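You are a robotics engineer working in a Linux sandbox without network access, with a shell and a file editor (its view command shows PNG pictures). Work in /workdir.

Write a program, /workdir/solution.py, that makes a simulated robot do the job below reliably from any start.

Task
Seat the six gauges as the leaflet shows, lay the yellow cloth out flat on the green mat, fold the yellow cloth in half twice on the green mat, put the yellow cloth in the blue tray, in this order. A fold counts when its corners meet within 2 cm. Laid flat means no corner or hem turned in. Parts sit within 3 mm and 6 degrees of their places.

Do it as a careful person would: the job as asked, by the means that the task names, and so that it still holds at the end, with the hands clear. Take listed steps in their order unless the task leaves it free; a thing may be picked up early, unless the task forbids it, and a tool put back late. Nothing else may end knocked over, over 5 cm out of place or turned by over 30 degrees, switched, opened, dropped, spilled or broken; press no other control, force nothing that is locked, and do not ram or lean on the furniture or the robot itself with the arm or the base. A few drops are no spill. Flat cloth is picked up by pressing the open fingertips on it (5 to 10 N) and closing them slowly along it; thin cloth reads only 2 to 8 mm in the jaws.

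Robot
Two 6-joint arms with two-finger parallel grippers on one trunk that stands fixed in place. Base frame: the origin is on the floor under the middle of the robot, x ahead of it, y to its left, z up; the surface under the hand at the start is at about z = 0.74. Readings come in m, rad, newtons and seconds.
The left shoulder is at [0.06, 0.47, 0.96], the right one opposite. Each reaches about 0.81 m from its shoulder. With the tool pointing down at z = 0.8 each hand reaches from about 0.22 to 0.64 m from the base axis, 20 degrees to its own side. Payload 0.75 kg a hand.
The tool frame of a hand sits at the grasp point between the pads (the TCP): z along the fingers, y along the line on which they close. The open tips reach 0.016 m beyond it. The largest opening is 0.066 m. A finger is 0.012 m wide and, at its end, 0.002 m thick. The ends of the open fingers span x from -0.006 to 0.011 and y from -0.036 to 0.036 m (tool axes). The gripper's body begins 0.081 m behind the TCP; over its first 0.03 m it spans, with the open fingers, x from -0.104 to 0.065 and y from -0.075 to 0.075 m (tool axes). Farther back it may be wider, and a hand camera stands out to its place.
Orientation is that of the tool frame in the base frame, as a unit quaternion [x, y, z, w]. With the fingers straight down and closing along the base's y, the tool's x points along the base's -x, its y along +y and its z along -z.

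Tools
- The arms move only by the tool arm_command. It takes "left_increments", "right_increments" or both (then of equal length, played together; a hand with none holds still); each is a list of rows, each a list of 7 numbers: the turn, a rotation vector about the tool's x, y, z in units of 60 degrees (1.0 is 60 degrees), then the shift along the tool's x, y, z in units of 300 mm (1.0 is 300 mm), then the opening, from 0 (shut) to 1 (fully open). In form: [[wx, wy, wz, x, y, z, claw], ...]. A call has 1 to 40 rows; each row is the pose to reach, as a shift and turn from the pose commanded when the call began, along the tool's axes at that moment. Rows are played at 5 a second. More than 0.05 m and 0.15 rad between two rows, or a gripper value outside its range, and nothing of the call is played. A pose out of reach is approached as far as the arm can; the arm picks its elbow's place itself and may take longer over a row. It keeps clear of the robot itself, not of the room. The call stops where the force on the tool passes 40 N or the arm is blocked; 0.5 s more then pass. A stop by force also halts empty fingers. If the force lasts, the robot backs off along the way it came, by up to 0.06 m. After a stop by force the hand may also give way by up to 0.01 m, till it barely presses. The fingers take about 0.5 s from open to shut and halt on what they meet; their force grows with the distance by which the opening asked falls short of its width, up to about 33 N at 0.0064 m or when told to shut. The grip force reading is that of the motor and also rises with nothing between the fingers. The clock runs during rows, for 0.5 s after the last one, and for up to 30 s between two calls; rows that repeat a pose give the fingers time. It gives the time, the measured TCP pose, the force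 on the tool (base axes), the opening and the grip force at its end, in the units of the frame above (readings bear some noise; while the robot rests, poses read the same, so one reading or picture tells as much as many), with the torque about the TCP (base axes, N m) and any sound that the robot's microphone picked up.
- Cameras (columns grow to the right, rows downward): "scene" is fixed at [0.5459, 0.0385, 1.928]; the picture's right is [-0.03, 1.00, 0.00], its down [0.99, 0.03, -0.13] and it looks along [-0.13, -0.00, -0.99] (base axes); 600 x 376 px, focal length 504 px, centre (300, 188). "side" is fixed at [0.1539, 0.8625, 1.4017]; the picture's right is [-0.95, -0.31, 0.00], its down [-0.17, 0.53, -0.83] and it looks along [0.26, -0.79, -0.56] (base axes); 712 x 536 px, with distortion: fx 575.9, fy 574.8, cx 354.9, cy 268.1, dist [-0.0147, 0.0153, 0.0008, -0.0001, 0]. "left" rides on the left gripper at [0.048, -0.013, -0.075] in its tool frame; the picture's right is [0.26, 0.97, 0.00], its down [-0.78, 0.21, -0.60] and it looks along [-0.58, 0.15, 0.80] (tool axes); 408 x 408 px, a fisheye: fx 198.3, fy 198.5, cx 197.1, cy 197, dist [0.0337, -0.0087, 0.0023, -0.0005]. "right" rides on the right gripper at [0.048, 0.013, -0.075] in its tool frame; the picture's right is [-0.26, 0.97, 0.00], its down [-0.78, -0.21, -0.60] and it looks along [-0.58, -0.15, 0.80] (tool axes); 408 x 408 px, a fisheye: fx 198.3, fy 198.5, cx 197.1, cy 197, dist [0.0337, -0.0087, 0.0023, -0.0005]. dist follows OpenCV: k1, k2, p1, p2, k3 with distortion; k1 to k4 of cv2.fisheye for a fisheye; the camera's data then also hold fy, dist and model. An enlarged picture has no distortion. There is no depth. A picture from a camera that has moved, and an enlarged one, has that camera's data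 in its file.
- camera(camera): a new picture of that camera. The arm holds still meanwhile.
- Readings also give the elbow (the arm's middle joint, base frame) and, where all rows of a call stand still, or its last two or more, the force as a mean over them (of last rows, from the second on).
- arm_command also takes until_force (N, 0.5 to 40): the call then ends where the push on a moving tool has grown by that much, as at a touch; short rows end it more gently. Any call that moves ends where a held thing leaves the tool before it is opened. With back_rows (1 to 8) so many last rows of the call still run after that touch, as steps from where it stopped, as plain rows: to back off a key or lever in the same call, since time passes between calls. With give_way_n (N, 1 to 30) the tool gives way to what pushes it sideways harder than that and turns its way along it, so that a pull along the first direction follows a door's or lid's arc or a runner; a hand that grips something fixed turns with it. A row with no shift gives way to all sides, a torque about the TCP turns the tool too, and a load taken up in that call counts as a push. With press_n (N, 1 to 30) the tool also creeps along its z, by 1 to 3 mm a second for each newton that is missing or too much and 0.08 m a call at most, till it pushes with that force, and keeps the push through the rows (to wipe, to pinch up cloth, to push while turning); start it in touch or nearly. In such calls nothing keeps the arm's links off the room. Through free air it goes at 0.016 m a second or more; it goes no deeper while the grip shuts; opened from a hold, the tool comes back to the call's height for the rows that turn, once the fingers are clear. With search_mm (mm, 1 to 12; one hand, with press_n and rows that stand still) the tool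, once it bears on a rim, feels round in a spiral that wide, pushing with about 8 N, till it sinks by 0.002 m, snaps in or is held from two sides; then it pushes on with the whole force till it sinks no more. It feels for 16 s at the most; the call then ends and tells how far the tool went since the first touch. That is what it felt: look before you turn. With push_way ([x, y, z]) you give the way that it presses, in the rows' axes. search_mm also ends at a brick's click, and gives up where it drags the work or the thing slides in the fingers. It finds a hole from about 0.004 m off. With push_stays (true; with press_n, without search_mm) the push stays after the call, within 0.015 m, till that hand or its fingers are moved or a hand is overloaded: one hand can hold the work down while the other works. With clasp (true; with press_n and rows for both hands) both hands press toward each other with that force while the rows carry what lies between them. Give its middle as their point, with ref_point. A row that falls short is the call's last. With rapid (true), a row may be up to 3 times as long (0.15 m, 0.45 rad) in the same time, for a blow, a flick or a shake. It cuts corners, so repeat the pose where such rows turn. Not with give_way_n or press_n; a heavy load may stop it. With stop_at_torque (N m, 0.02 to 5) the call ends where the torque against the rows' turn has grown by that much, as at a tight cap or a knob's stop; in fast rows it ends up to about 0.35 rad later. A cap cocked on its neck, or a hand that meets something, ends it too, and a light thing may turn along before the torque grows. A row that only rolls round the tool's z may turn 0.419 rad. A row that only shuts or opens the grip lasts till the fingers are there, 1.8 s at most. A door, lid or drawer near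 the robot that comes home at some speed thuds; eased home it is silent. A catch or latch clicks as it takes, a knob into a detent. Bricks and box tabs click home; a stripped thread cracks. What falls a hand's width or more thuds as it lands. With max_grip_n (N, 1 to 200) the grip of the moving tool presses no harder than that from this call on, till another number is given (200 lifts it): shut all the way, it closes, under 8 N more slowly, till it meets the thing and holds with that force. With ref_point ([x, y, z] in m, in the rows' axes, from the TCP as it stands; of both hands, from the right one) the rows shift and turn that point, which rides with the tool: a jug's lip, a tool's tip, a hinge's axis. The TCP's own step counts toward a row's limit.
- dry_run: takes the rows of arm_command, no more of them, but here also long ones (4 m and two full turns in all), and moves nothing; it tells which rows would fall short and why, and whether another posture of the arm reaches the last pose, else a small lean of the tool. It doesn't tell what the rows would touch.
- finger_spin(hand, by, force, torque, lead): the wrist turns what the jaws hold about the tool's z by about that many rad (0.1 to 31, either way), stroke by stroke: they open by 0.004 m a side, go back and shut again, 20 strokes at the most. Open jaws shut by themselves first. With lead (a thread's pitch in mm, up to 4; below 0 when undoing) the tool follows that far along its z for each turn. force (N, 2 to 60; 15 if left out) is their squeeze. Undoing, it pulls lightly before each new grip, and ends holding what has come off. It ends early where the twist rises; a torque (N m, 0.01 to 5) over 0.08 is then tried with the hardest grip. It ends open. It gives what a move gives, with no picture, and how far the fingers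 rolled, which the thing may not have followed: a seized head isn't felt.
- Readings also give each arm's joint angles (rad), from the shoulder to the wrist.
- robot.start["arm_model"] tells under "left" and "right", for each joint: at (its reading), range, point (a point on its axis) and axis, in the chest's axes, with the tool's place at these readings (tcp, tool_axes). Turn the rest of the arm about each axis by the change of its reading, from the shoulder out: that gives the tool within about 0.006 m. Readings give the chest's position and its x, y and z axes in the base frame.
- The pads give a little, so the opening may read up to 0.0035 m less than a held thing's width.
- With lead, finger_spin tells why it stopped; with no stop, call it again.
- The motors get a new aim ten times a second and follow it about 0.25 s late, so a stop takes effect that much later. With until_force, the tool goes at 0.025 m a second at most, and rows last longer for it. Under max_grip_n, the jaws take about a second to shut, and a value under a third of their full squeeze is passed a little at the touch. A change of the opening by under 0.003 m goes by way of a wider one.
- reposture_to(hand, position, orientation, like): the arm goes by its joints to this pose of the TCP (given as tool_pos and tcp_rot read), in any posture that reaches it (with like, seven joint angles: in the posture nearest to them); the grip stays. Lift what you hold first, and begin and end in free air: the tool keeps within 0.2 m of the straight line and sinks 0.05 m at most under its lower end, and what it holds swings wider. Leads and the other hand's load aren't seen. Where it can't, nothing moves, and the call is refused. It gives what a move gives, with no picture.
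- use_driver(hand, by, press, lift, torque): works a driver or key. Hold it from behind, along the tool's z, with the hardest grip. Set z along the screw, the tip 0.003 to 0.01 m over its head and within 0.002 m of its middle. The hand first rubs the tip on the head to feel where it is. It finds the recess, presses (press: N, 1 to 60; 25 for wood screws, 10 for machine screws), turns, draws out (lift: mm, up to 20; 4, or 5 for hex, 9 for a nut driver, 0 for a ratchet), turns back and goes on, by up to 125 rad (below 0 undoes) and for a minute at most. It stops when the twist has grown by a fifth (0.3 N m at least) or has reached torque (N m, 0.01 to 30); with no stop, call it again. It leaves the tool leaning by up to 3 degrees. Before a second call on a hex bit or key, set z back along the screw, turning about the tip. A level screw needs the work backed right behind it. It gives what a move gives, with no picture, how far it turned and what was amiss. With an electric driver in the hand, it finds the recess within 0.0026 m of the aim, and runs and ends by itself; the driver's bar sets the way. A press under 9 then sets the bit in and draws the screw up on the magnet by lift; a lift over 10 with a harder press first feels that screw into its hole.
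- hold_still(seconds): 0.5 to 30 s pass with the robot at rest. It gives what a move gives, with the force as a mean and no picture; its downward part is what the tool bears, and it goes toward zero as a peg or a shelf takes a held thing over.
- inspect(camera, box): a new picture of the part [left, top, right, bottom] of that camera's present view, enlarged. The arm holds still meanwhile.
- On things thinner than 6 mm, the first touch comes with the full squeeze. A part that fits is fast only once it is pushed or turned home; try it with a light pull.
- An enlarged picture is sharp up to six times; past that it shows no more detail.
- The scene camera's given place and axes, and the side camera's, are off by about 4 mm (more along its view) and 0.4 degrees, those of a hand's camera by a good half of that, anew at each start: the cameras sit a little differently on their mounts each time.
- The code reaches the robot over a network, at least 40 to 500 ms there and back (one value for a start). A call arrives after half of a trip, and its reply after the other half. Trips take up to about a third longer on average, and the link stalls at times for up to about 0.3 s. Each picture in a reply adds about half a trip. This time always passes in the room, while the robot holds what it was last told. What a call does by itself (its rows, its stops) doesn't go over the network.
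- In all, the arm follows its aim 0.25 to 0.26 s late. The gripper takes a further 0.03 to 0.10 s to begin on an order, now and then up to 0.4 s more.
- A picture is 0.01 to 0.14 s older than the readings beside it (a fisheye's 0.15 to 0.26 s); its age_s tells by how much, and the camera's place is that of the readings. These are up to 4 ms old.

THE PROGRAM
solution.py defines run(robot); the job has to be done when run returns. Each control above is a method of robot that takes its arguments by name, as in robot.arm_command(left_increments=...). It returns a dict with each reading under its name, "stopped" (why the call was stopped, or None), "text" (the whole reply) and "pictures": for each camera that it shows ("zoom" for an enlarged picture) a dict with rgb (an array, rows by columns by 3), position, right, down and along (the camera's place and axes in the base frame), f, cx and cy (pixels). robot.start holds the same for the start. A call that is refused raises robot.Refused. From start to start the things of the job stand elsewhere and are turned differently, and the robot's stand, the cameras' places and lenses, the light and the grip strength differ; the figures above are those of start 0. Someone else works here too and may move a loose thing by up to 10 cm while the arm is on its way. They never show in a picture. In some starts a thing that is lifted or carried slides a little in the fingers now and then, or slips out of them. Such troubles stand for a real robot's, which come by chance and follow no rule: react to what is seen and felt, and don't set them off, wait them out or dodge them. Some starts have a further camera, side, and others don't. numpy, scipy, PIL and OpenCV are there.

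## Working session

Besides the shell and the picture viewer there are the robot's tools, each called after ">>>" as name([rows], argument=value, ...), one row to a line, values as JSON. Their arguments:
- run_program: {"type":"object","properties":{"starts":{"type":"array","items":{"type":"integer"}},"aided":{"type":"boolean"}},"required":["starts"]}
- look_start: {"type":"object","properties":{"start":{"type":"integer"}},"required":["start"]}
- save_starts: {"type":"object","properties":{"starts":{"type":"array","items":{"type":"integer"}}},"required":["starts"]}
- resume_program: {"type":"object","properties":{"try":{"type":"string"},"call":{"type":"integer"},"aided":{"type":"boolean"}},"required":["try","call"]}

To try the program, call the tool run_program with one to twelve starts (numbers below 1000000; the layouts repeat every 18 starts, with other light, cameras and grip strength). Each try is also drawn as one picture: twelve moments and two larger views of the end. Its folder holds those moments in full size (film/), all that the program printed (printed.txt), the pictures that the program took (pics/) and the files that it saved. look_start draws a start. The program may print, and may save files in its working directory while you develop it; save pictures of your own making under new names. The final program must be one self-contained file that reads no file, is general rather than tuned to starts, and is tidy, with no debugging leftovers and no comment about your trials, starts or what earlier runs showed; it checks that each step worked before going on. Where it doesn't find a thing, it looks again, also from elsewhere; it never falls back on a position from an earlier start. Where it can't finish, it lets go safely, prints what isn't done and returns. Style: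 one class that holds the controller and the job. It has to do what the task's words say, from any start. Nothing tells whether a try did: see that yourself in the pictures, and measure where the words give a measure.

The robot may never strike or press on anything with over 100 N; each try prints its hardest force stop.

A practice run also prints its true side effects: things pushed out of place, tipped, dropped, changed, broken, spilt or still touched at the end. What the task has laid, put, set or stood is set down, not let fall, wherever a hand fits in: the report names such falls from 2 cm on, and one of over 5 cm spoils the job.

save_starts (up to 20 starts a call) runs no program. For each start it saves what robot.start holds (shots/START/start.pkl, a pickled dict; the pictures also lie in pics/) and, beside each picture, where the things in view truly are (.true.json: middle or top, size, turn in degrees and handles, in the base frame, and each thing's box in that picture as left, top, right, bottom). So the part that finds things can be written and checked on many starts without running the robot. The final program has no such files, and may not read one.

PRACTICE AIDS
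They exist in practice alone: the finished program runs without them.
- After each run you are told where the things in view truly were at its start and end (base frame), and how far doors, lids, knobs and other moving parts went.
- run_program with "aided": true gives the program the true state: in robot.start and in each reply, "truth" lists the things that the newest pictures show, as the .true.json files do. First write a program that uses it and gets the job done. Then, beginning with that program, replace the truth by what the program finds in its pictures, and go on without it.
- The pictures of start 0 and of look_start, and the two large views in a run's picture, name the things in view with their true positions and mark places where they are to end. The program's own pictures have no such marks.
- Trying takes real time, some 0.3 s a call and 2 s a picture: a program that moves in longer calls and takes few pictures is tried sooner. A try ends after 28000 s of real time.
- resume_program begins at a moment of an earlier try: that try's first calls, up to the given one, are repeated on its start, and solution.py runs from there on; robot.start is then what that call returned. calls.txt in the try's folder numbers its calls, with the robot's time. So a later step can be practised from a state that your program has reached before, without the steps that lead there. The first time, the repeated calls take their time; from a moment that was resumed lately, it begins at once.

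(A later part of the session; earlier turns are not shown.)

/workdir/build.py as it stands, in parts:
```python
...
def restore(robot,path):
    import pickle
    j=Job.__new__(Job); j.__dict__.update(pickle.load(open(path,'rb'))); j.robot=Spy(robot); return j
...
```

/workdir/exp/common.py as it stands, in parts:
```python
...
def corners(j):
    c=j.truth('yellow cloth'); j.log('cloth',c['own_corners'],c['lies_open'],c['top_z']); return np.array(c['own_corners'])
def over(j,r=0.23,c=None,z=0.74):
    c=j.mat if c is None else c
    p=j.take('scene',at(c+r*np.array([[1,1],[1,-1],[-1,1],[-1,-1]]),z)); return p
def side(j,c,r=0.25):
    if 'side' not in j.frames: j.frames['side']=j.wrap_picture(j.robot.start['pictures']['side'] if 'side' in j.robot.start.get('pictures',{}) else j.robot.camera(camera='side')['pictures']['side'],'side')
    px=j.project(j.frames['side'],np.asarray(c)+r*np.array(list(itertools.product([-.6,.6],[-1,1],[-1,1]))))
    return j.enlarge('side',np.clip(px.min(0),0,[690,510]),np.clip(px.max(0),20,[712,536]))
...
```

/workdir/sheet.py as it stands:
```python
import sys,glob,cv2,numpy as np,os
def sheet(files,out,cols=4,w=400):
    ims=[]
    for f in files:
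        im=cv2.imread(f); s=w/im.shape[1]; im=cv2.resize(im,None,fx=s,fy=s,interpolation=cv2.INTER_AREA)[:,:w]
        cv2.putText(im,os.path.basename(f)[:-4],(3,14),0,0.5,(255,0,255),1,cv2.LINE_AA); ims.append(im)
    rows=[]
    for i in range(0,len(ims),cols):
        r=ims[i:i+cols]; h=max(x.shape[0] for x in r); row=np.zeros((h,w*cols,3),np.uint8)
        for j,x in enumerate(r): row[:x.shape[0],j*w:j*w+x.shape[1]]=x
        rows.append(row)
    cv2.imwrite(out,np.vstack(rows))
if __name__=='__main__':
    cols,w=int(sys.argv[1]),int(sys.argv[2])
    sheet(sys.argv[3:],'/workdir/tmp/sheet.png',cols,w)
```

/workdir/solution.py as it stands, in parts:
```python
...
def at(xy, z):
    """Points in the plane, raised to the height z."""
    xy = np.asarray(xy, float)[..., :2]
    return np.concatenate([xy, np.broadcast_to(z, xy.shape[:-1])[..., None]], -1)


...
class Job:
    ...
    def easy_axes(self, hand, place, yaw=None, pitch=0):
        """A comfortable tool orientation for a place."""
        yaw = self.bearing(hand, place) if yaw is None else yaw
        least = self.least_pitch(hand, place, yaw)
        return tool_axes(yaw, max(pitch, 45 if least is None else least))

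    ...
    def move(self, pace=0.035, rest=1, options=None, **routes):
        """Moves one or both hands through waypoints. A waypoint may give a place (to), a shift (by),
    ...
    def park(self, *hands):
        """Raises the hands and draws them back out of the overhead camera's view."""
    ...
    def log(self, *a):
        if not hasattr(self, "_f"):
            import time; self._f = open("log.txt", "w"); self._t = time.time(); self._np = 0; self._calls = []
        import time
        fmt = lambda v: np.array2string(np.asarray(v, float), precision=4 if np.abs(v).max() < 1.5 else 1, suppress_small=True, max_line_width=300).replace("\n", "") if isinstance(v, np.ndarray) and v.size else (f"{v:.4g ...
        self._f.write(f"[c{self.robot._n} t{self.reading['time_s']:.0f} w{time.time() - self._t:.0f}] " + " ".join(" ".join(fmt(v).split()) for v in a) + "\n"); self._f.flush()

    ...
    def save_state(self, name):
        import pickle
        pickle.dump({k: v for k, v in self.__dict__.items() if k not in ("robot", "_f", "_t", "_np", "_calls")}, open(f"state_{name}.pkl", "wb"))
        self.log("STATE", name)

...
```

>>> run_program(starts=[0], aided=true)

```text
start 0: the program crashed; ended at 54 s after 36 calls; force stops 0; side effects: gauge cloth is still touched; picture: runs/009_start0/film.png
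truly, at the start (base frame, m): green plug gauge middle [0.396, 0.455, 0.778], turned 117.0 degrees; orange plug gauge middle [0.449, 0.182, 0.778], turned -88.0 degrees; blue plug gauge middle [0.429, 0.287, 0.778], turned 132.0 degrees; black plug gauge middle [0.367, 0.279, 0.778], turned -102.0 degrees; small ring gauge middle [0.382, 0.208, 0.748], turned -111.0 degrees; large ring gauge middle [0.416, 0.368, 0.75], turned -20.0 degrees; yellow cloth middle [0.371, -0.418, 0.763], its own corners [[0.286, -0.414, 0.754], [0.326, -0.487, 0.742], [0.335, -0.472, 0.775], [0.435, -0.321, 0.741]], 20% lying open; green mat top [0.461, -0.03, 0.743], turned 90.0 degrees; cloth tray top [0.586, -0.365, 0.744], turned -90.0 degrees; gauge stand middle [0.536, 0.305, 0.762], turned -90.0 degrees
truly, at the end (base frame, m): green plug gauge middle [0.396, 0.455, 0.778], turned 117.0 degrees; orange plug gauge middle [0.449, 0.182, 0.778], turned -88.0 degrees; blue plug gauge middle [0.429, 0.287, 0.778], turned 132.0 degrees; black plug gauge middle [0.367, 0.279, 0.778], turned -102.0 degrees; small ring gauge middle [0.382, 0.208, 0.748], turned -111.0 degrees; large ring gauge middle [0.416, 0.368, 0.75], turned -20.0 degrees; yellow cloth middle [0.401, -0.163, 1.042], its own corners [[0.41, -0.134, 0.94], [0.405, -0.199, 0.865], [0.419, -0.22, 1.001], [0.417, -0.137, 1.113]], 13% lying open; green mat top [0.461, -0.03, 0.743], turned 90.0 degrees; cloth tray top [0.586, -0.365, 0.744], turned -90.0 degrees
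Traceback (most recent call last):
  File "solution.py", line 751, in run
    j.move(right=[dict(to=p,axes=j.easy_axes('right',p,pitch=20)) for p in P],pace=0.03); side(j,at(m,0.8)); corners(j)
    ~~~~~~^^^^^^^^^^^^^^^^^^^^^^^^^^^^^^^^^^^^^^^^^^^^^^^^^^^^^^^^^^^^^^^^^^^^^^^^^^^^^^
  File "solution.py", line 250, in move
    before, joints = joints, self.inverse(hand, place, axes, joints)
                             ~~~~~~~~~~~~^^^^^^^^^^^^^^^^^^^^^^^^^^^
  File "solution.py", line 162, in inverse
    raise Trouble(f"the {hand} hand cannot reach {np.round(place, 2)}")
<run_path>.Trouble: the right hand cannot reach [0.45 0.02 1.19]
```

```bash
cd /workdir; cut -c1-190 runs/009_start0/log.txt | sed -n '/STATE cal/,$p' | tr -s ' '; python3 sheet.py 4 450 $(ls runs/009_start0/pics/*.png | tail -n 10)
```

```text
[c19 t20 w23] STATE cal
[c20 t24 w24] mv 9 l:[0.468,0.09,0.952] e[1.1,1.1,1.9] F[-21,20,-6] w66.0 g0.0
[c22 t28 w27] mv 14 l:[0.469,0.09,0.946] e[2.2,0.3,-3.7] F[14,-13,4] w66.0 g0.1
[c24 t32 w30] mv 14 l:[0.151,0.222,1.06] e[1.0,1.9,-0.1] F[3,-9,3] w66.0 g0.0
[c24 t32 w30] cloth [[0.286, -0.414, 0.754], [0.326, -0.487, 0.742], [0.335, -0.472, 0.775], [0.435, -0.321, 0.741]] 0.2 0.803
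[c25 t34 w33] mv 9 r:[0.43,-0.331,0.799] e[1.7,1.0,1.2] F[4,2,6] w40.0 g0.0
[c26 t35 w34] mv 2 r:[0.428,-0.331,0.798] e[0.1,0.5,0.1] F[9,5,-2] w40.0 g0.1
[c27 t35 w36] locate right 0.77 [-0.2502 -0.0726 -0.5556] [0.0454 0.0216 0.0404]
[c28 t38 w39] mv 6 r:[0.433,-0.33,0.759] e[5.2,2.0,13.5] F[-16,-5,34] w39.4 g0.1
[c29 t45 w55] mv 4 r:[0.439,-0.331,0.759] e[11.2,0.5,13.6] F[-7,-5,29] w7.6 g14.4
[c31 t47 w61] mv 6 r:[0.425,-0.333,0.791] e[-3.2,-0.8,-6.9] F[-4,0,-10] w2.2 g33.0
[c33 t52 w71] mv 19 r:[0.417,-0.151,1.193] e[-0.2,-0.5,-7.2] F[-10,-11,-10] w2.2 g32.7
[c33 t52 w71] STATE hang
[c34 t52 w73] cloth [[0.413, -0.135, 0.94], [0.402, -0.2, 0.865], [0.408, -0.219, 1.001], [0.418, -0.138, 1.113]] 0.13 1.19
```

View /workdir/tmp/sheet.png

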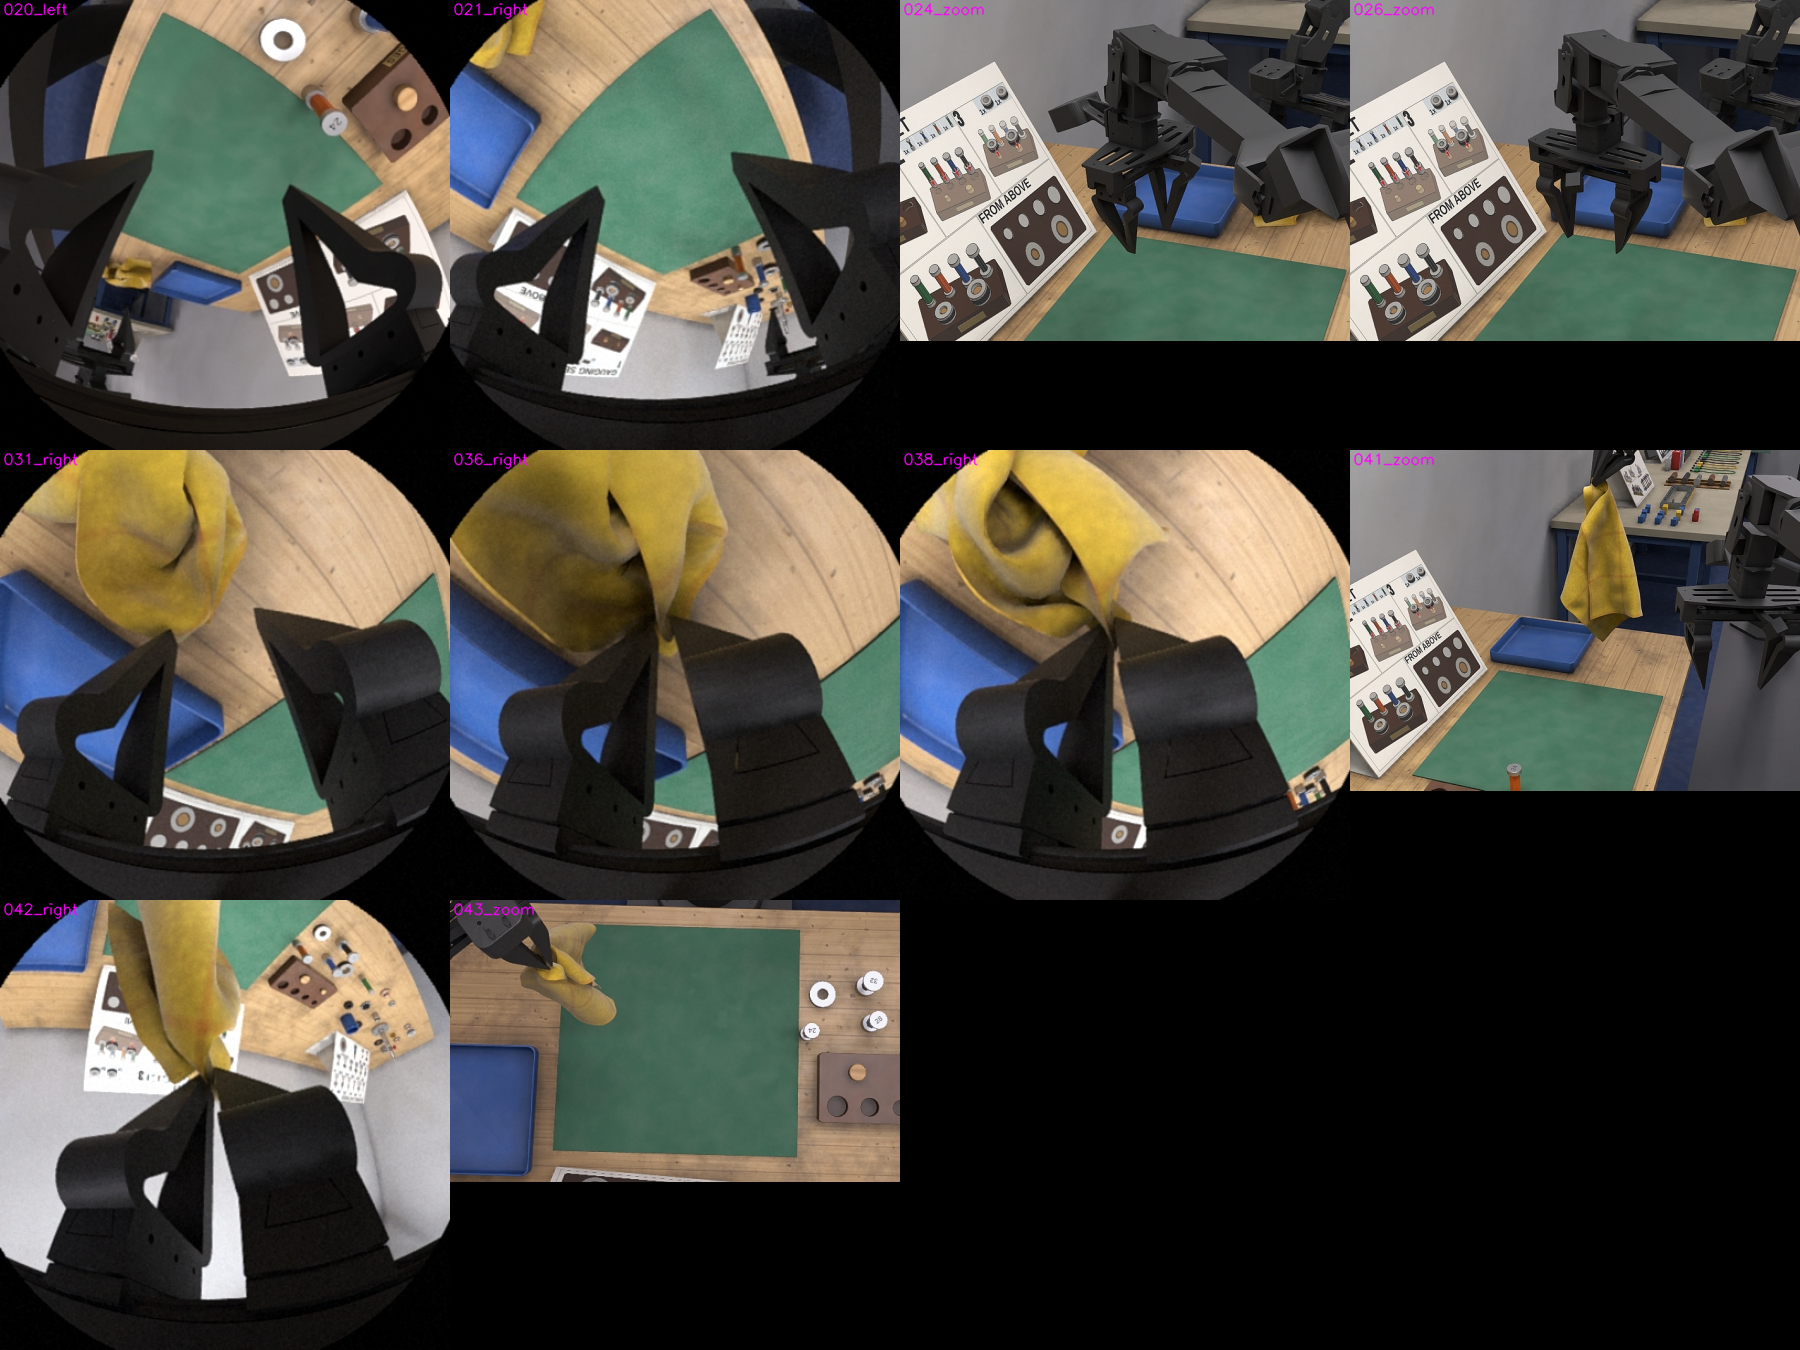

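```bash
cd /workdir; cat runs/009_start0/calls.txt | tail -5; cat > exp/e3.py <<'EOF'
def run(robot):
    j=restore(robot,'/workdir/runs/009_start0/state_hang.pkl'); m=j.mat; j.log('go',list(robot.start)[-4:])
    P=[at(m+[0.08,0.04],1.10),at(m+[0.07,0.04],1.03),at(m+[0.02,0.0],0.92),at(m+[-0.06,-0.08],0.82),at(m+[-0.14,-0.16],0.775)]
    j.move(right=[dict(to=p,axes=j.easy_axes('right',p,pitch=10)) for p in P],pace=0.03); side(j,at(m,0.8)); corners(j)
    j.move(right=dict(claw=0.6)); j.park('right'); over(j,0.17,m-0.03); corners(j); j.save_state('laid')
EOF
cat > go.sh <<'EOF'
#!/bin/bash
cd /workdir; cat exp/common.py exp/$1.py > tmp/e.py; python3 build.py tmp/e.py; python3 -m py_compile solution.py
EOF
cat > lg.sh <<'EOF'
#!/bin/bash
# lg.sh [start] : log of newest run
cd /workdir; d=$(ls -d runs/*_start${1:-*} | tail -1); cut -c1-${W:-200} $d/log.txt | tr -s ' '
EOF
cat > ps.sh <<'EOF'
#!/bin/bash
# ps.sh N cols width [start] : sheet of last N pictures of newest run
cd /workdir; d=$(ls -d runs/*_start${4:-*} | tail -1); python3 sheet.py $2 $3 $(ls $d/pics/*.png | tail -n $1)
EOF
chmod +x *.sh; ./go.sh e3
```

```text
32 47.6 s camera
33 52.3 s arm_command
34 52.6 s inspect
35 52.9 s camera
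36 53.3 s inspect
```

>>> resume_program(try="009_start0", call=33, aided=true)

```text
start 0: the program ran to its end; ended at 64 s after 5 calls; force stops 0; side effects: none; picture: runs/010_start0/film.png
truly, at the start (base frame, m): green plug gauge middle [0.396, 0.455, 0.778], turned 117.0 degrees; orange plug gauge middle [0.449, 0.182, 0.778], turned -88.0 degrees; blue plug gauge middle [0.429, 0.287, 0.778], turned 132.0 degrees; black plug gauge middle [0.367, 0.279, 0.778], turned -102.0 degrees; small ring gauge middle [0.382, 0.208, 0.748], turned -111.0 degrees; large ring gauge middle [0.416, 0.368, 0.75], turned -20.0 degrees; yellow cloth middle [0.371, -0.418, 0.763], its own corners [[0.286, -0.414, 0.754], [0.326, -0.487, 0.742], [0.335, -0.472, 0.775], [0.435, -0.321, 0.741]], 20% lying open; green mat top [0.461, -0.03, 0.743], turned 90.0 degrees; cloth tray top [0.586, -0.365, 0.744], turned -90.0 degrees; gauge stand middle [0.536, 0.305, 0.762], turned -90.0 degrees
truly, at the end (base frame, m): green plug gauge middle [0.396, 0.455, 0.778], turned 117.0 degrees; orange plug gauge middle [0.449, 0.182, 0.778], turned -88.0 degrees; blue plug gauge middle [0.429, 0.287, 0.778], turned 132.0 degrees; black plug gauge middle [0.367, 0.279, 0.778], turned -102.0 degrees; small ring gauge middle [0.382, 0.208, 0.748], turned -111.0 degrees; large ring gauge middle [0.416, 0.368, 0.75], turned -20.0 degrees; yellow cloth middle [0.386, -0.123, 0.756], its own corners [[0.418, -0.034, 0.749], [0.501, -0.006, 0.746], [0.452, -0.128, 0.744], [0.346, -0.168, 0.745]], 33% lying open; green mat top [0.461, -0.03, 0.743], turned 90.0 degrees; cloth tray top [0.586, -0.365, 0.744], turned -90.0 degrees
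```

```bash
cd /workdir; ls runs | tail -2; ./lg.sh; ./ps.sh 2 2 712
```

```text
009_start0
010_start0
[c0 t52 w0] go ['chest axes', 'truth', 'pictures', 'arm_model']
[c1 t59 w14] mv 28 r:[0.327,-0.19,0.774] e[0.3,0.5,-1.5] F[12,12,-6] w2.2 g33.2
[c2 t59 w16] cloth [[0.418, -0.034, 0.749], [0.501, -0.006, 0.746], [0.452, -0.128, 0.744], [0.348, -0.168, 0.745]] 0.31 0.791
[c3 t60 w20] mv 2 r:[0.327,-0.19,0.773] e[-0.3,0.4,-1.7] F[9,9,-5] w39.1 g0.1
[c4 t64 w24] mv 12 r:[0.154,-0.221,1.056] e[4.0,-0.9,-4.1] F[6,13,4] w39.1 g0.1
[c5 t64 w24] cloth [[0.418, -0.034, 0.749], [0.501, -0.006, 0.746], [0.452, -0.128, 0.744], [0.346, -0.168, 0.745]] 0.33 0.787
[c5 t64 w24] STATE laid
```

View /workdir/tmp/sheet.png

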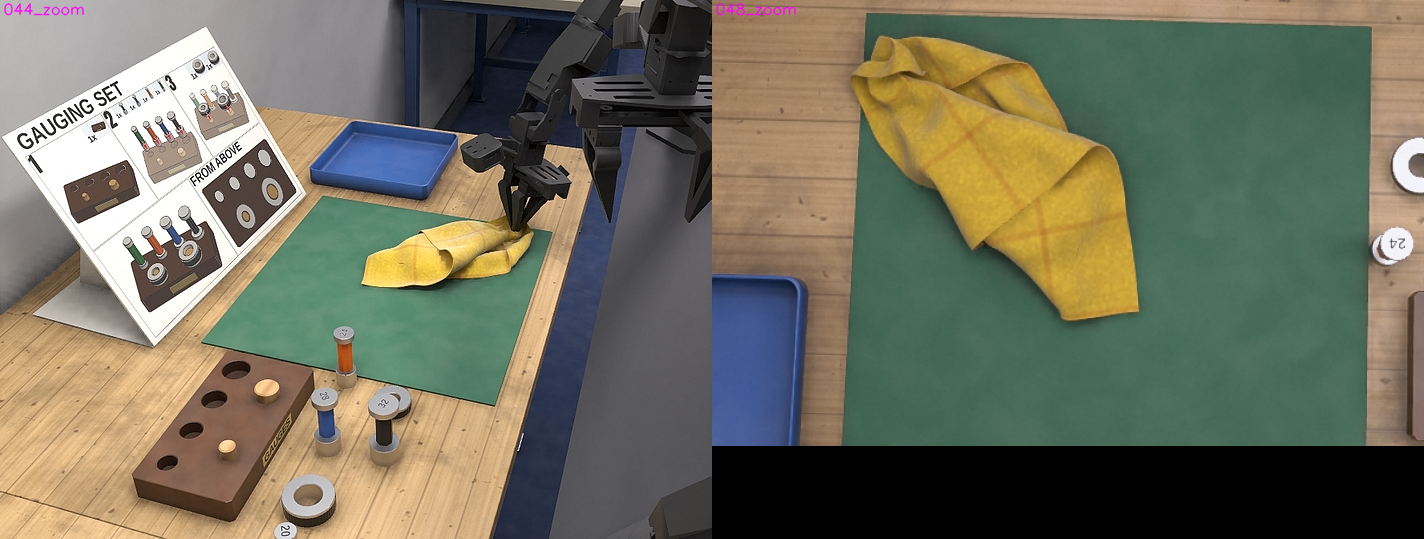

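```bash
cd /workdir && ls && cat src/p0_head.py && cat src/init.txt 2>/dev/null
```

```text
__pycache__
build.py
col.py
dev.py
exp
fit.py
fit2.py
fit3.py
go.sh
kin.py
lg.sh
lib.py
loc.py
loc2.py
pics
ps.sh
runs
sheet.py
shots
solution.py
src
start0
tmp
"""Seats six gauges in their stand, then spreads, folds and stows the yellow cloth.

The overhead camera makes a map of the bench. Each hand finds its true pose by matching its own
camera against that map, which also calibrates the arm. All places below are in the map's frame.
"""
import itertools

import cv2
import numpy as np
from scipy import ndimage, optimize
from scipy.spatial.transform import Rotation

HANDS = ("left", "right")
SIDE = {"left": 1.0, "right": -1.0}
UP = np.array([0.0, 0.0, 1.0])

TABLE_Z = 0.74
MAT_Z = 0.743
MAT_SIZE = np.array([0.38, 0.40])
MAT_COLOUR = np.array([85.0, 130.0, 104.0])
MAP_ORIGIN = np.array([0.15, -0.80])
MAP_SHAPE = (750, 1650)
MAP_STEP = 0.001

MAX_OPENING = 0.066
TIP_LENGTH = 0.016
TIP_CORNER = 0.008
WRIST_LENGTH = 0.2
#CONSTANTS


class Trouble(Exception):
    """A step did not work out."""


def turn(vector):
    """Rotation matrix of a rotation vector."""
    return cv2.Rodrigues(np.asarray(vector, float))[0]


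def turn_of(matrix):
    """Rotation vector of a rotation matrix."""
    return Rotation.from_matrix(matrix).as_rotvec()


def tool_axes(yaw, pitch=0.0):
    """Tool pointing down, its fingers leaning by pitch toward the heading yaw (degrees)."""
    return turn(UP * np.radians(yaw)) @ turn([0, -np.radians(pitch), 0]) @ np.diag([-1.0, 1.0, -1.0])


def unit(vector):
    vector = np.asarray(vector, float)
    return vector / (np.linalg.norm(vector, axis=-1, keepdims=True) + 1e-12)


def length(vector):
    return np.linalg.norm(vector, axis=-1)


def heading(vector):
    return float(np.degrees(np.arctan2(vector[1], vector[0])))


def way(degrees):
    return np.array([np.cos(np.radians(degrees)), np.sin(np.radians(degrees))])


def wrap(degrees, period=360.0):
    return (degrees + period / 2) % period - period / 2


def at(xy, z):
    """Points in the plane, raised to the height z."""
    xy = np.asarray(xy, float)[..., :2]
    return np.concatenate([xy, np.broadcast_to(z, xy.shape[:-1])[..., None]], -1)


def disc(radius):
    return cv2.getStructuringElement(cv2.MORPH_ELLIPSE, (2 * radius + 1, 2 * radius + 1))


def blur(image, sigma):
    return cv2.GaussianBlur(image, (0, 0), sigma)


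def largest_blob(mask):
    count, labels, stats, _ = cv2.connectedComponentsWithStats(mask.astype(np.uint8))
    return labels == 1 + stats[1:, 4].argmax() if count > 1 else np.zeros(mask.shape, bool)


def outline_of(mask):
    """The longest outer contour of a mask, as (row, column) points."""
    contours = cv2.findContours(mask.astype(np.uint8), cv2.RETR_EXTERNAL, cv2.CHAIN_APPROX_NONE)[0]
    return max(contours, key=len)[:, 0, ::-1].astype(float)


class Job:
    """The controller of the two arms and the job that they do."""

        self.scene_pose = self.mat = self.mat_yaw = self.mat_mask = self.map = self.tiles = None
```

```bash
cd /workdir && cat src/p1_arm.py
```

```text
    # ---------------------------------------------------------------- arms

    def __init__(self, robot):
        self.robot = robot
        self.reading = robot.start
        self.chain, self.aim, self.goal, self.claw = {}, {}, {}, {}
        self.joints, self.slide, self.bias = {}, {}, {}
        self.error, self.doubt, self.mount = {}, {}, {}
        self.gain, self.frames = {}, {}
        chest = np.array(robot.start["chest position"])
        used = [0, 1, 3, 4, 5, 6]
        for hand in HANDS:
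            model = robot.start["arm_model"][hand]
            chain = self.chain[hand] = {
                "at": np.array(model["at"])[used], "range": np.array(model["range"])[used],
                "point": np.array(model["point"])[used] + chest, "axis": unit(np.array(model["axis"])[used]),
                "tcp": np.array(model["tcp"]) + chest,
                "axes": turn(turn_of(np.array(model["tool_axes"]).T))}
            self.aim[hand] = self.goal[hand] = chain["tcp"], chain["axes"]
            self.claw[hand] = min(1.0, self.opening(hand) / MAX_OPENING)
            self.joints[hand] = chain["at"].copy()
            self.slide[hand], self.bias[hand] = np.zeros(6), np.zeros(6)
            self.error[hand] = np.zeros(18)
            self.doubt[hand] = np.diag(np.r_[0.02, 0.01, 0.015, 0.06, 0.025, 0.05, 0.012, 0.02, 0.02,
                                             [0.002] * 3, [0.006, 0.006, 0.03], [0.008, 0.008, 0.003]] ** 2)
            picture = self.wrap_picture(robot.start["pictures"][hand], hand)
            self.mount[hand] = {"shift": np.zeros(3), "turn": picture["axes"] @ chain["axes"],
                                "place": (picture["place"] - chain["tcp"]) @ chain["axes"]}
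        #INIT

    def opening(self, hand):
        return self.reading[hand + "_gripper_width"]

    def forward(self, hand, joints):
        """Tool pose and Jacobian of the arm as its motors know it."""
        chain = self.chain[hand]
        rotation, shift, axes, points = np.eye(3), np.zeros(3), [], []
        for axis, point, angle in zip(chain["axis"], chain["point"], joints - chain["at"]):
            axes.append(rotation @ axis)
            points.append(rotation @ point + shift)
            step = turn(axis * angle)
            shift = shift + rotation @ (point - step @ point)
            rotation = rotation @ step
        place, axes = rotation @ chain["tcp"] + shift, np.array(axes)
        return place, rotation @ chain["axes"], np.vstack([np.cross(axes, place - np.array(points)).T, axes.T])

    def true_forward(self, hand, joints):
        """The same, corrected by the calibration: joint offsets, sag, tool offset and base offset."""
        error = self.error[hand]
        bent = joints + error[:6]
        bent[[1, 2, 4]] -= error[6:9] * self.forward(hand, joints)[2][2, [1, 2, 4]]
        place, axes, jacobian = self.forward(hand, bent)
        return place + axes @ error[9:12] + error[15:], axes @ turn(error[12:15]), jacobian

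    def inverse(self, hand, place, axes, joints, true=True):
        joints = joints.copy()
        for _ in range(40):
            now, now_axes, jacobian = (self.true_forward if true else self.forward)(hand, joints)
            miss = np.r_[place - now, turn_of(axes @ now_axes.T)]
            if np.abs(miss).max() < 3e-5:
                return joints
            step = np.linalg.solve(jacobian.T @ jacobian + 1e-6 * np.eye(6), jacobian.T @ miss)
            joints += step / max(1.0, np.abs(step).max() / 0.3)
        raise Trouble(f"the {hand} hand cannot reach {np.round(place, 2)}")

    def read_joints(self, hand):
        """Joint angles, refined by the finer reading of the tool's pose."""
        rough = np.array(self.reading[hand + "_joint angles"])[[0, 1, 3, 4, 5, 6]]
        place, axes, jacobian = self.forward(hand, rough)
        miss = np.array(self.reading[hand + "_tool_pos"]) - place
        return rough + jacobian[:3].T @ np.linalg.solve(jacobian[:3] @ jacobian[:3].T + 1e-3 * np.eye(3), miss)

    def pose(self, hand):
        """Where the tool truly is."""
        return self.true_forward(hand, self.read_joints(hand))[:2]

    def learn_pose(self, hand, joints, place, axes, noise):
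        """Kalman update of the calibration from one measured tool pose."""
        now, now_axes, jacobian = self.true_forward(hand, joints)
        effect = np.zeros((6, 18))
        effect[:, :6] = jacobian
        effect[:, 6:9] = -jacobian[:, [1, 2, 4]] * jacobian[2, [1, 2, 4]]
        effect[:3, 9:12] = effect[3:, 12:15] = now_axes
        effect[:3, 15:] = np.eye(3)
        doubt = self.doubt[hand] + effect.T @ effect * 1e-7
        gain = doubt @ effect.T @ np.linalg.inv(effect @ doubt @ effect.T + noise)
        self.error[hand] = self.error[hand] + gain @ np.r_[place - now, turn_of(axes @ now_axes.T)]
        self.doubt[hand] = (np.eye(18) - gain @ effect) @ doubt

    def lag(self, hand, joints, slide):
        """How far each motor's aim must lead its joint to overcome weight and friction."""
        lever = -self.forward(hand, joints)[2][2]
        middle = np.array([2, 12 - 42 * lever[1], -9 + 20 * lever[2], -11, 1 - 45 * lever[4], 5])
        width = np.array([2.5, 4 + 27 * lever[1], 7.5, 0, 3.5, 2.5])
        return (middle + width * slide) * 1e-3 + self.bias[hand]

    def stretch(self, hand, place, axes):
        """Distance from shoulder to wrist, and the bend of the wrist, at a tool pose."""
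        wrist = place - WRIST_LENGTH * axes[:, 2] - self.chain[hand]["point"][1]
        distance = length(wrist)
        slope = np.arcsin(wrist[2] / distance) - np.arccos(min(1.0, distance / 0.606))
        forearm = np.r_[np.cos(slope) * unit(wrist[:2]), np.sin(slope)]
        return distance, np.arccos(np.clip(forearm @ axes[:, 2], -1, 1))

    def bearing(self, hand, place):
        return heading(np.asarray(place)[:2] - self.chain[hand]["point"][1][:2])

    def least_pitch(self, hand, place, yaw, limit=0.555, most=80):
        """The smallest lean with which a place is in easy reach, or None."""
        for pitch in range(most + 1):
            distance, bend = self.stretch(hand, place, tool_axes(yaw, pitch))
            if distance < limit and bend < 2.0:
                return pitch
        return None

    def easy_axes(self, hand, place, yaw=None, pitch=0):
        """A comfortable tool orientation for a place."""
        yaw = self.bearing(hand, place) if yaw is None else yaw
        least = self.least_pitch(hand, place, yaw)
        return tool_axes(yaw, max(pitch, 45 if least is None else least))

    def plan(self, routes, pace):
        """Cuts the hands' waypoints into equally many true poses with their openings."""
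        paths = {hand: [] for hand in routes}
        now = {hand: (*self.goal[hand], self.claw[hand]) for hand in routes}
        for points in zip(*routes.values()):
            ends, rows = {}, 1
            for hand, point in zip(routes, points):
                place, axes, claw = now[hand]
                ends[hand] = (np.asarray(point.get("to", place), float) + point.get("by", 0.0),
                              point.get("axes", axes), point.get("claw", claw))
                rows = max(rows, point.get("rows", 1), length(ends[hand][0] - place) / pace,
                           length(turn_of(axes.T @ ends[hand][1])) / min(0.13, 8 * pace))
            for hand in routes:
                (place, axes, claw), end = now[hand], ends[hand]
                spin = turn_of(axes.T @ end[1])
                for part in np.linspace(0, 1, int(np.ceil(rows - 1e-6)) + 1)[1:]:
                    paths[hand].append((place + part * (end[0] - place), axes @ turn(part * spin),
                                        claw + part * (end[2] - claw)))
            now = ends
        return paths

    def move(self, pace=0.035, rest=1, options=None, **routes):
        """Moves one or both hands through waypoints. A waypoint may give a place (to), a shift (by),
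        an orientation (axes), an opening (claw) and a least number of rows."""
        routes = {hand: route if isinstance(route, list) else [route] for hand, route in routes.items()}
        paths, aims, ends = self.plan(routes, pace), {}, {}
        for hand, path in paths.items():
            joints, slide = self.joints[hand], self.slide[hand]
            aims[hand] = [(*self.aim[hand], self.claw[hand])]
            for place, axes, claw in path:
                before, joints = joints, self.inverse(hand, place, axes, joints)
                slide = np.clip(slide + (joints - before) / 0.002, -1, 1)
                aims[hand].append((*self.forward(hand, joints + self.lag(hand, joints, slide))[:2], claw))
            ends[hand] = joints, slide, path[-1][:2]
        for hand in paths:
            self.joints[hand], self.slide[hand], self.goal[hand] = ends[hand]
        return self.play(aims, rest, options or {})

    def play(self, aims, rest, options):
        """Sends motor aims as rows. Returns whether all of them were played."""
        rows = {hand: [] for hand in aims}
        for pairs in zip(*(zip(aim, aim[1:]) for aim in aims.values())):
            spins = [turn_of(start[1].T @ end[1]) for start, end in pairs]
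            count = max(max(length(end[0] - start[0]) / 0.048, length(spin) / 0.145, 1.0)
                        for (start, end), spin in zip(pairs, spins))
            for hand, (start, end), spin in zip(aims, pairs, spins):
                for part in np.linspace(0, 1, int(np.ceil(count)) + 1)[1:]:
                    rows[hand].append((start[0] + part * (end[0] - start[0]), start[1] @ turn(part * spin),
                                       start[2] + part * (end[2] - start[2])))
        rows = {hand: path + path[-1:] * rest for hand, path in rows.items()}
        for first in range(0, len(next(iter(rows.values()))), 40):
            call = {}
            for hand, path in rows.items():
                place, axes = self.aim[hand]
                call[hand + "_increments"] = [
                    np.r_[turn_of(axes.T @ row[1]) / (np.pi / 3), (row[0] - place) @ axes / 0.3,
                          np.clip(row[2], 0, 1)].tolist() for row in path[first:first + 40]]
            self.reading = self.robot.arm_command(**call, **options)
            for hand, path in rows.items():
                last = path[first:first + 40][-1]
                self.aim[hand], self.claw[hand] = last[:2], last[2]
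            self.trace_call(rows, options)  #dbg
            if self.reading["stopped"] or "out of reach" in self.reading["text"]:
                for hand in rows:
                    self.resume(hand, exact=bool(self.reading["stopped"]))
                return False
        return True

    def resume(self, hand, exact):
        """Takes up the pose at which a call has left a hand."""
        joints = self.joints[hand] = self.read_joints(hand)
        self.goal[hand] = self.pose(hand)
        self.aim[hand] = self.forward(hand, joints + (0 if exact else self.lag(hand, joints, 0)))[:2]
        if self.claw[hand] > 0:
            self.claw[hand] = min(1.0, self.opening(hand) / MAX_OPENING)

    def settle(self, hands, across=0.001, height=0.003, tries=5):
        """Corrects the hands until they rest at their goals. Returns whether they do."""
        for attempt in range(tries + 1):
            aims = {}
            for hand in hands:
                now = self.read_joints(hand)
                miss = self.goal[hand][0] - self.pose(hand)[0]
                if length(miss[:2]) < across and abs(miss[2]) < height:
                    continue
                place = self.goal[hand][0] - UP * miss[2] * (abs(miss[2]) < height)
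                wanted = self.joints[hand] = self.inverse(hand, place, self.goal[hand][1], now)
                if attempt == tries:
                    return False
                step = wanted - now
                sent = self.inverse(hand, *self.aim[hand], now, true=False)
                slide = np.where(np.abs(step) > 0.002, np.sign(step), self.slide[hand])
                target = sent + step + 0.7 * (self.lag(hand, now, slide) - self.lag(hand, now, self.slide[hand]))
                self.slide[hand] = slide
                self.bias[hand] += np.clip(target - wanted - self.lag(hand, wanted, slide), -0.015, 0.015)
                self.bias[hand] = np.clip(self.bias[hand], -0.03, 0.03)
                aims[hand] = [(*self.aim[hand], self.claw[hand]), (*self.forward(hand, target)[:2], self.claw[hand])]
            if not aims:
                return True
            self.play(aims, 1, {})
        return False

    def park(self, *hands):
        """Raises the hands and draws them back out of the overhead camera's view."""
        routes = {}
        for hand in hands:
            place, axes = self.goal[hand]
            raised = at(place, max(place[2], 0.92))
            if self.stretch(hand, raised, axes)[0] > 0.575:
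                raised[:2] -= 0.03 * way(self.bearing(hand, place))
            between = np.array([min(place[0], 0.3), 0.25 * SIDE[hand], 1.04])
            routes[hand] = [{"to": raised}, {"to": between, "axes": self.easy_axes(hand, between)},
                            {"to": [0.15, 0.22 * SIDE[hand], 1.06], "axes": tool_axes(-70 * SIDE[hand])}]
            if length(place - routes[hand][2]["to"]) < 0.02:
                del routes[hand]
        if routes:
            self.move(pace=0.045, rest=0, **routes)
```

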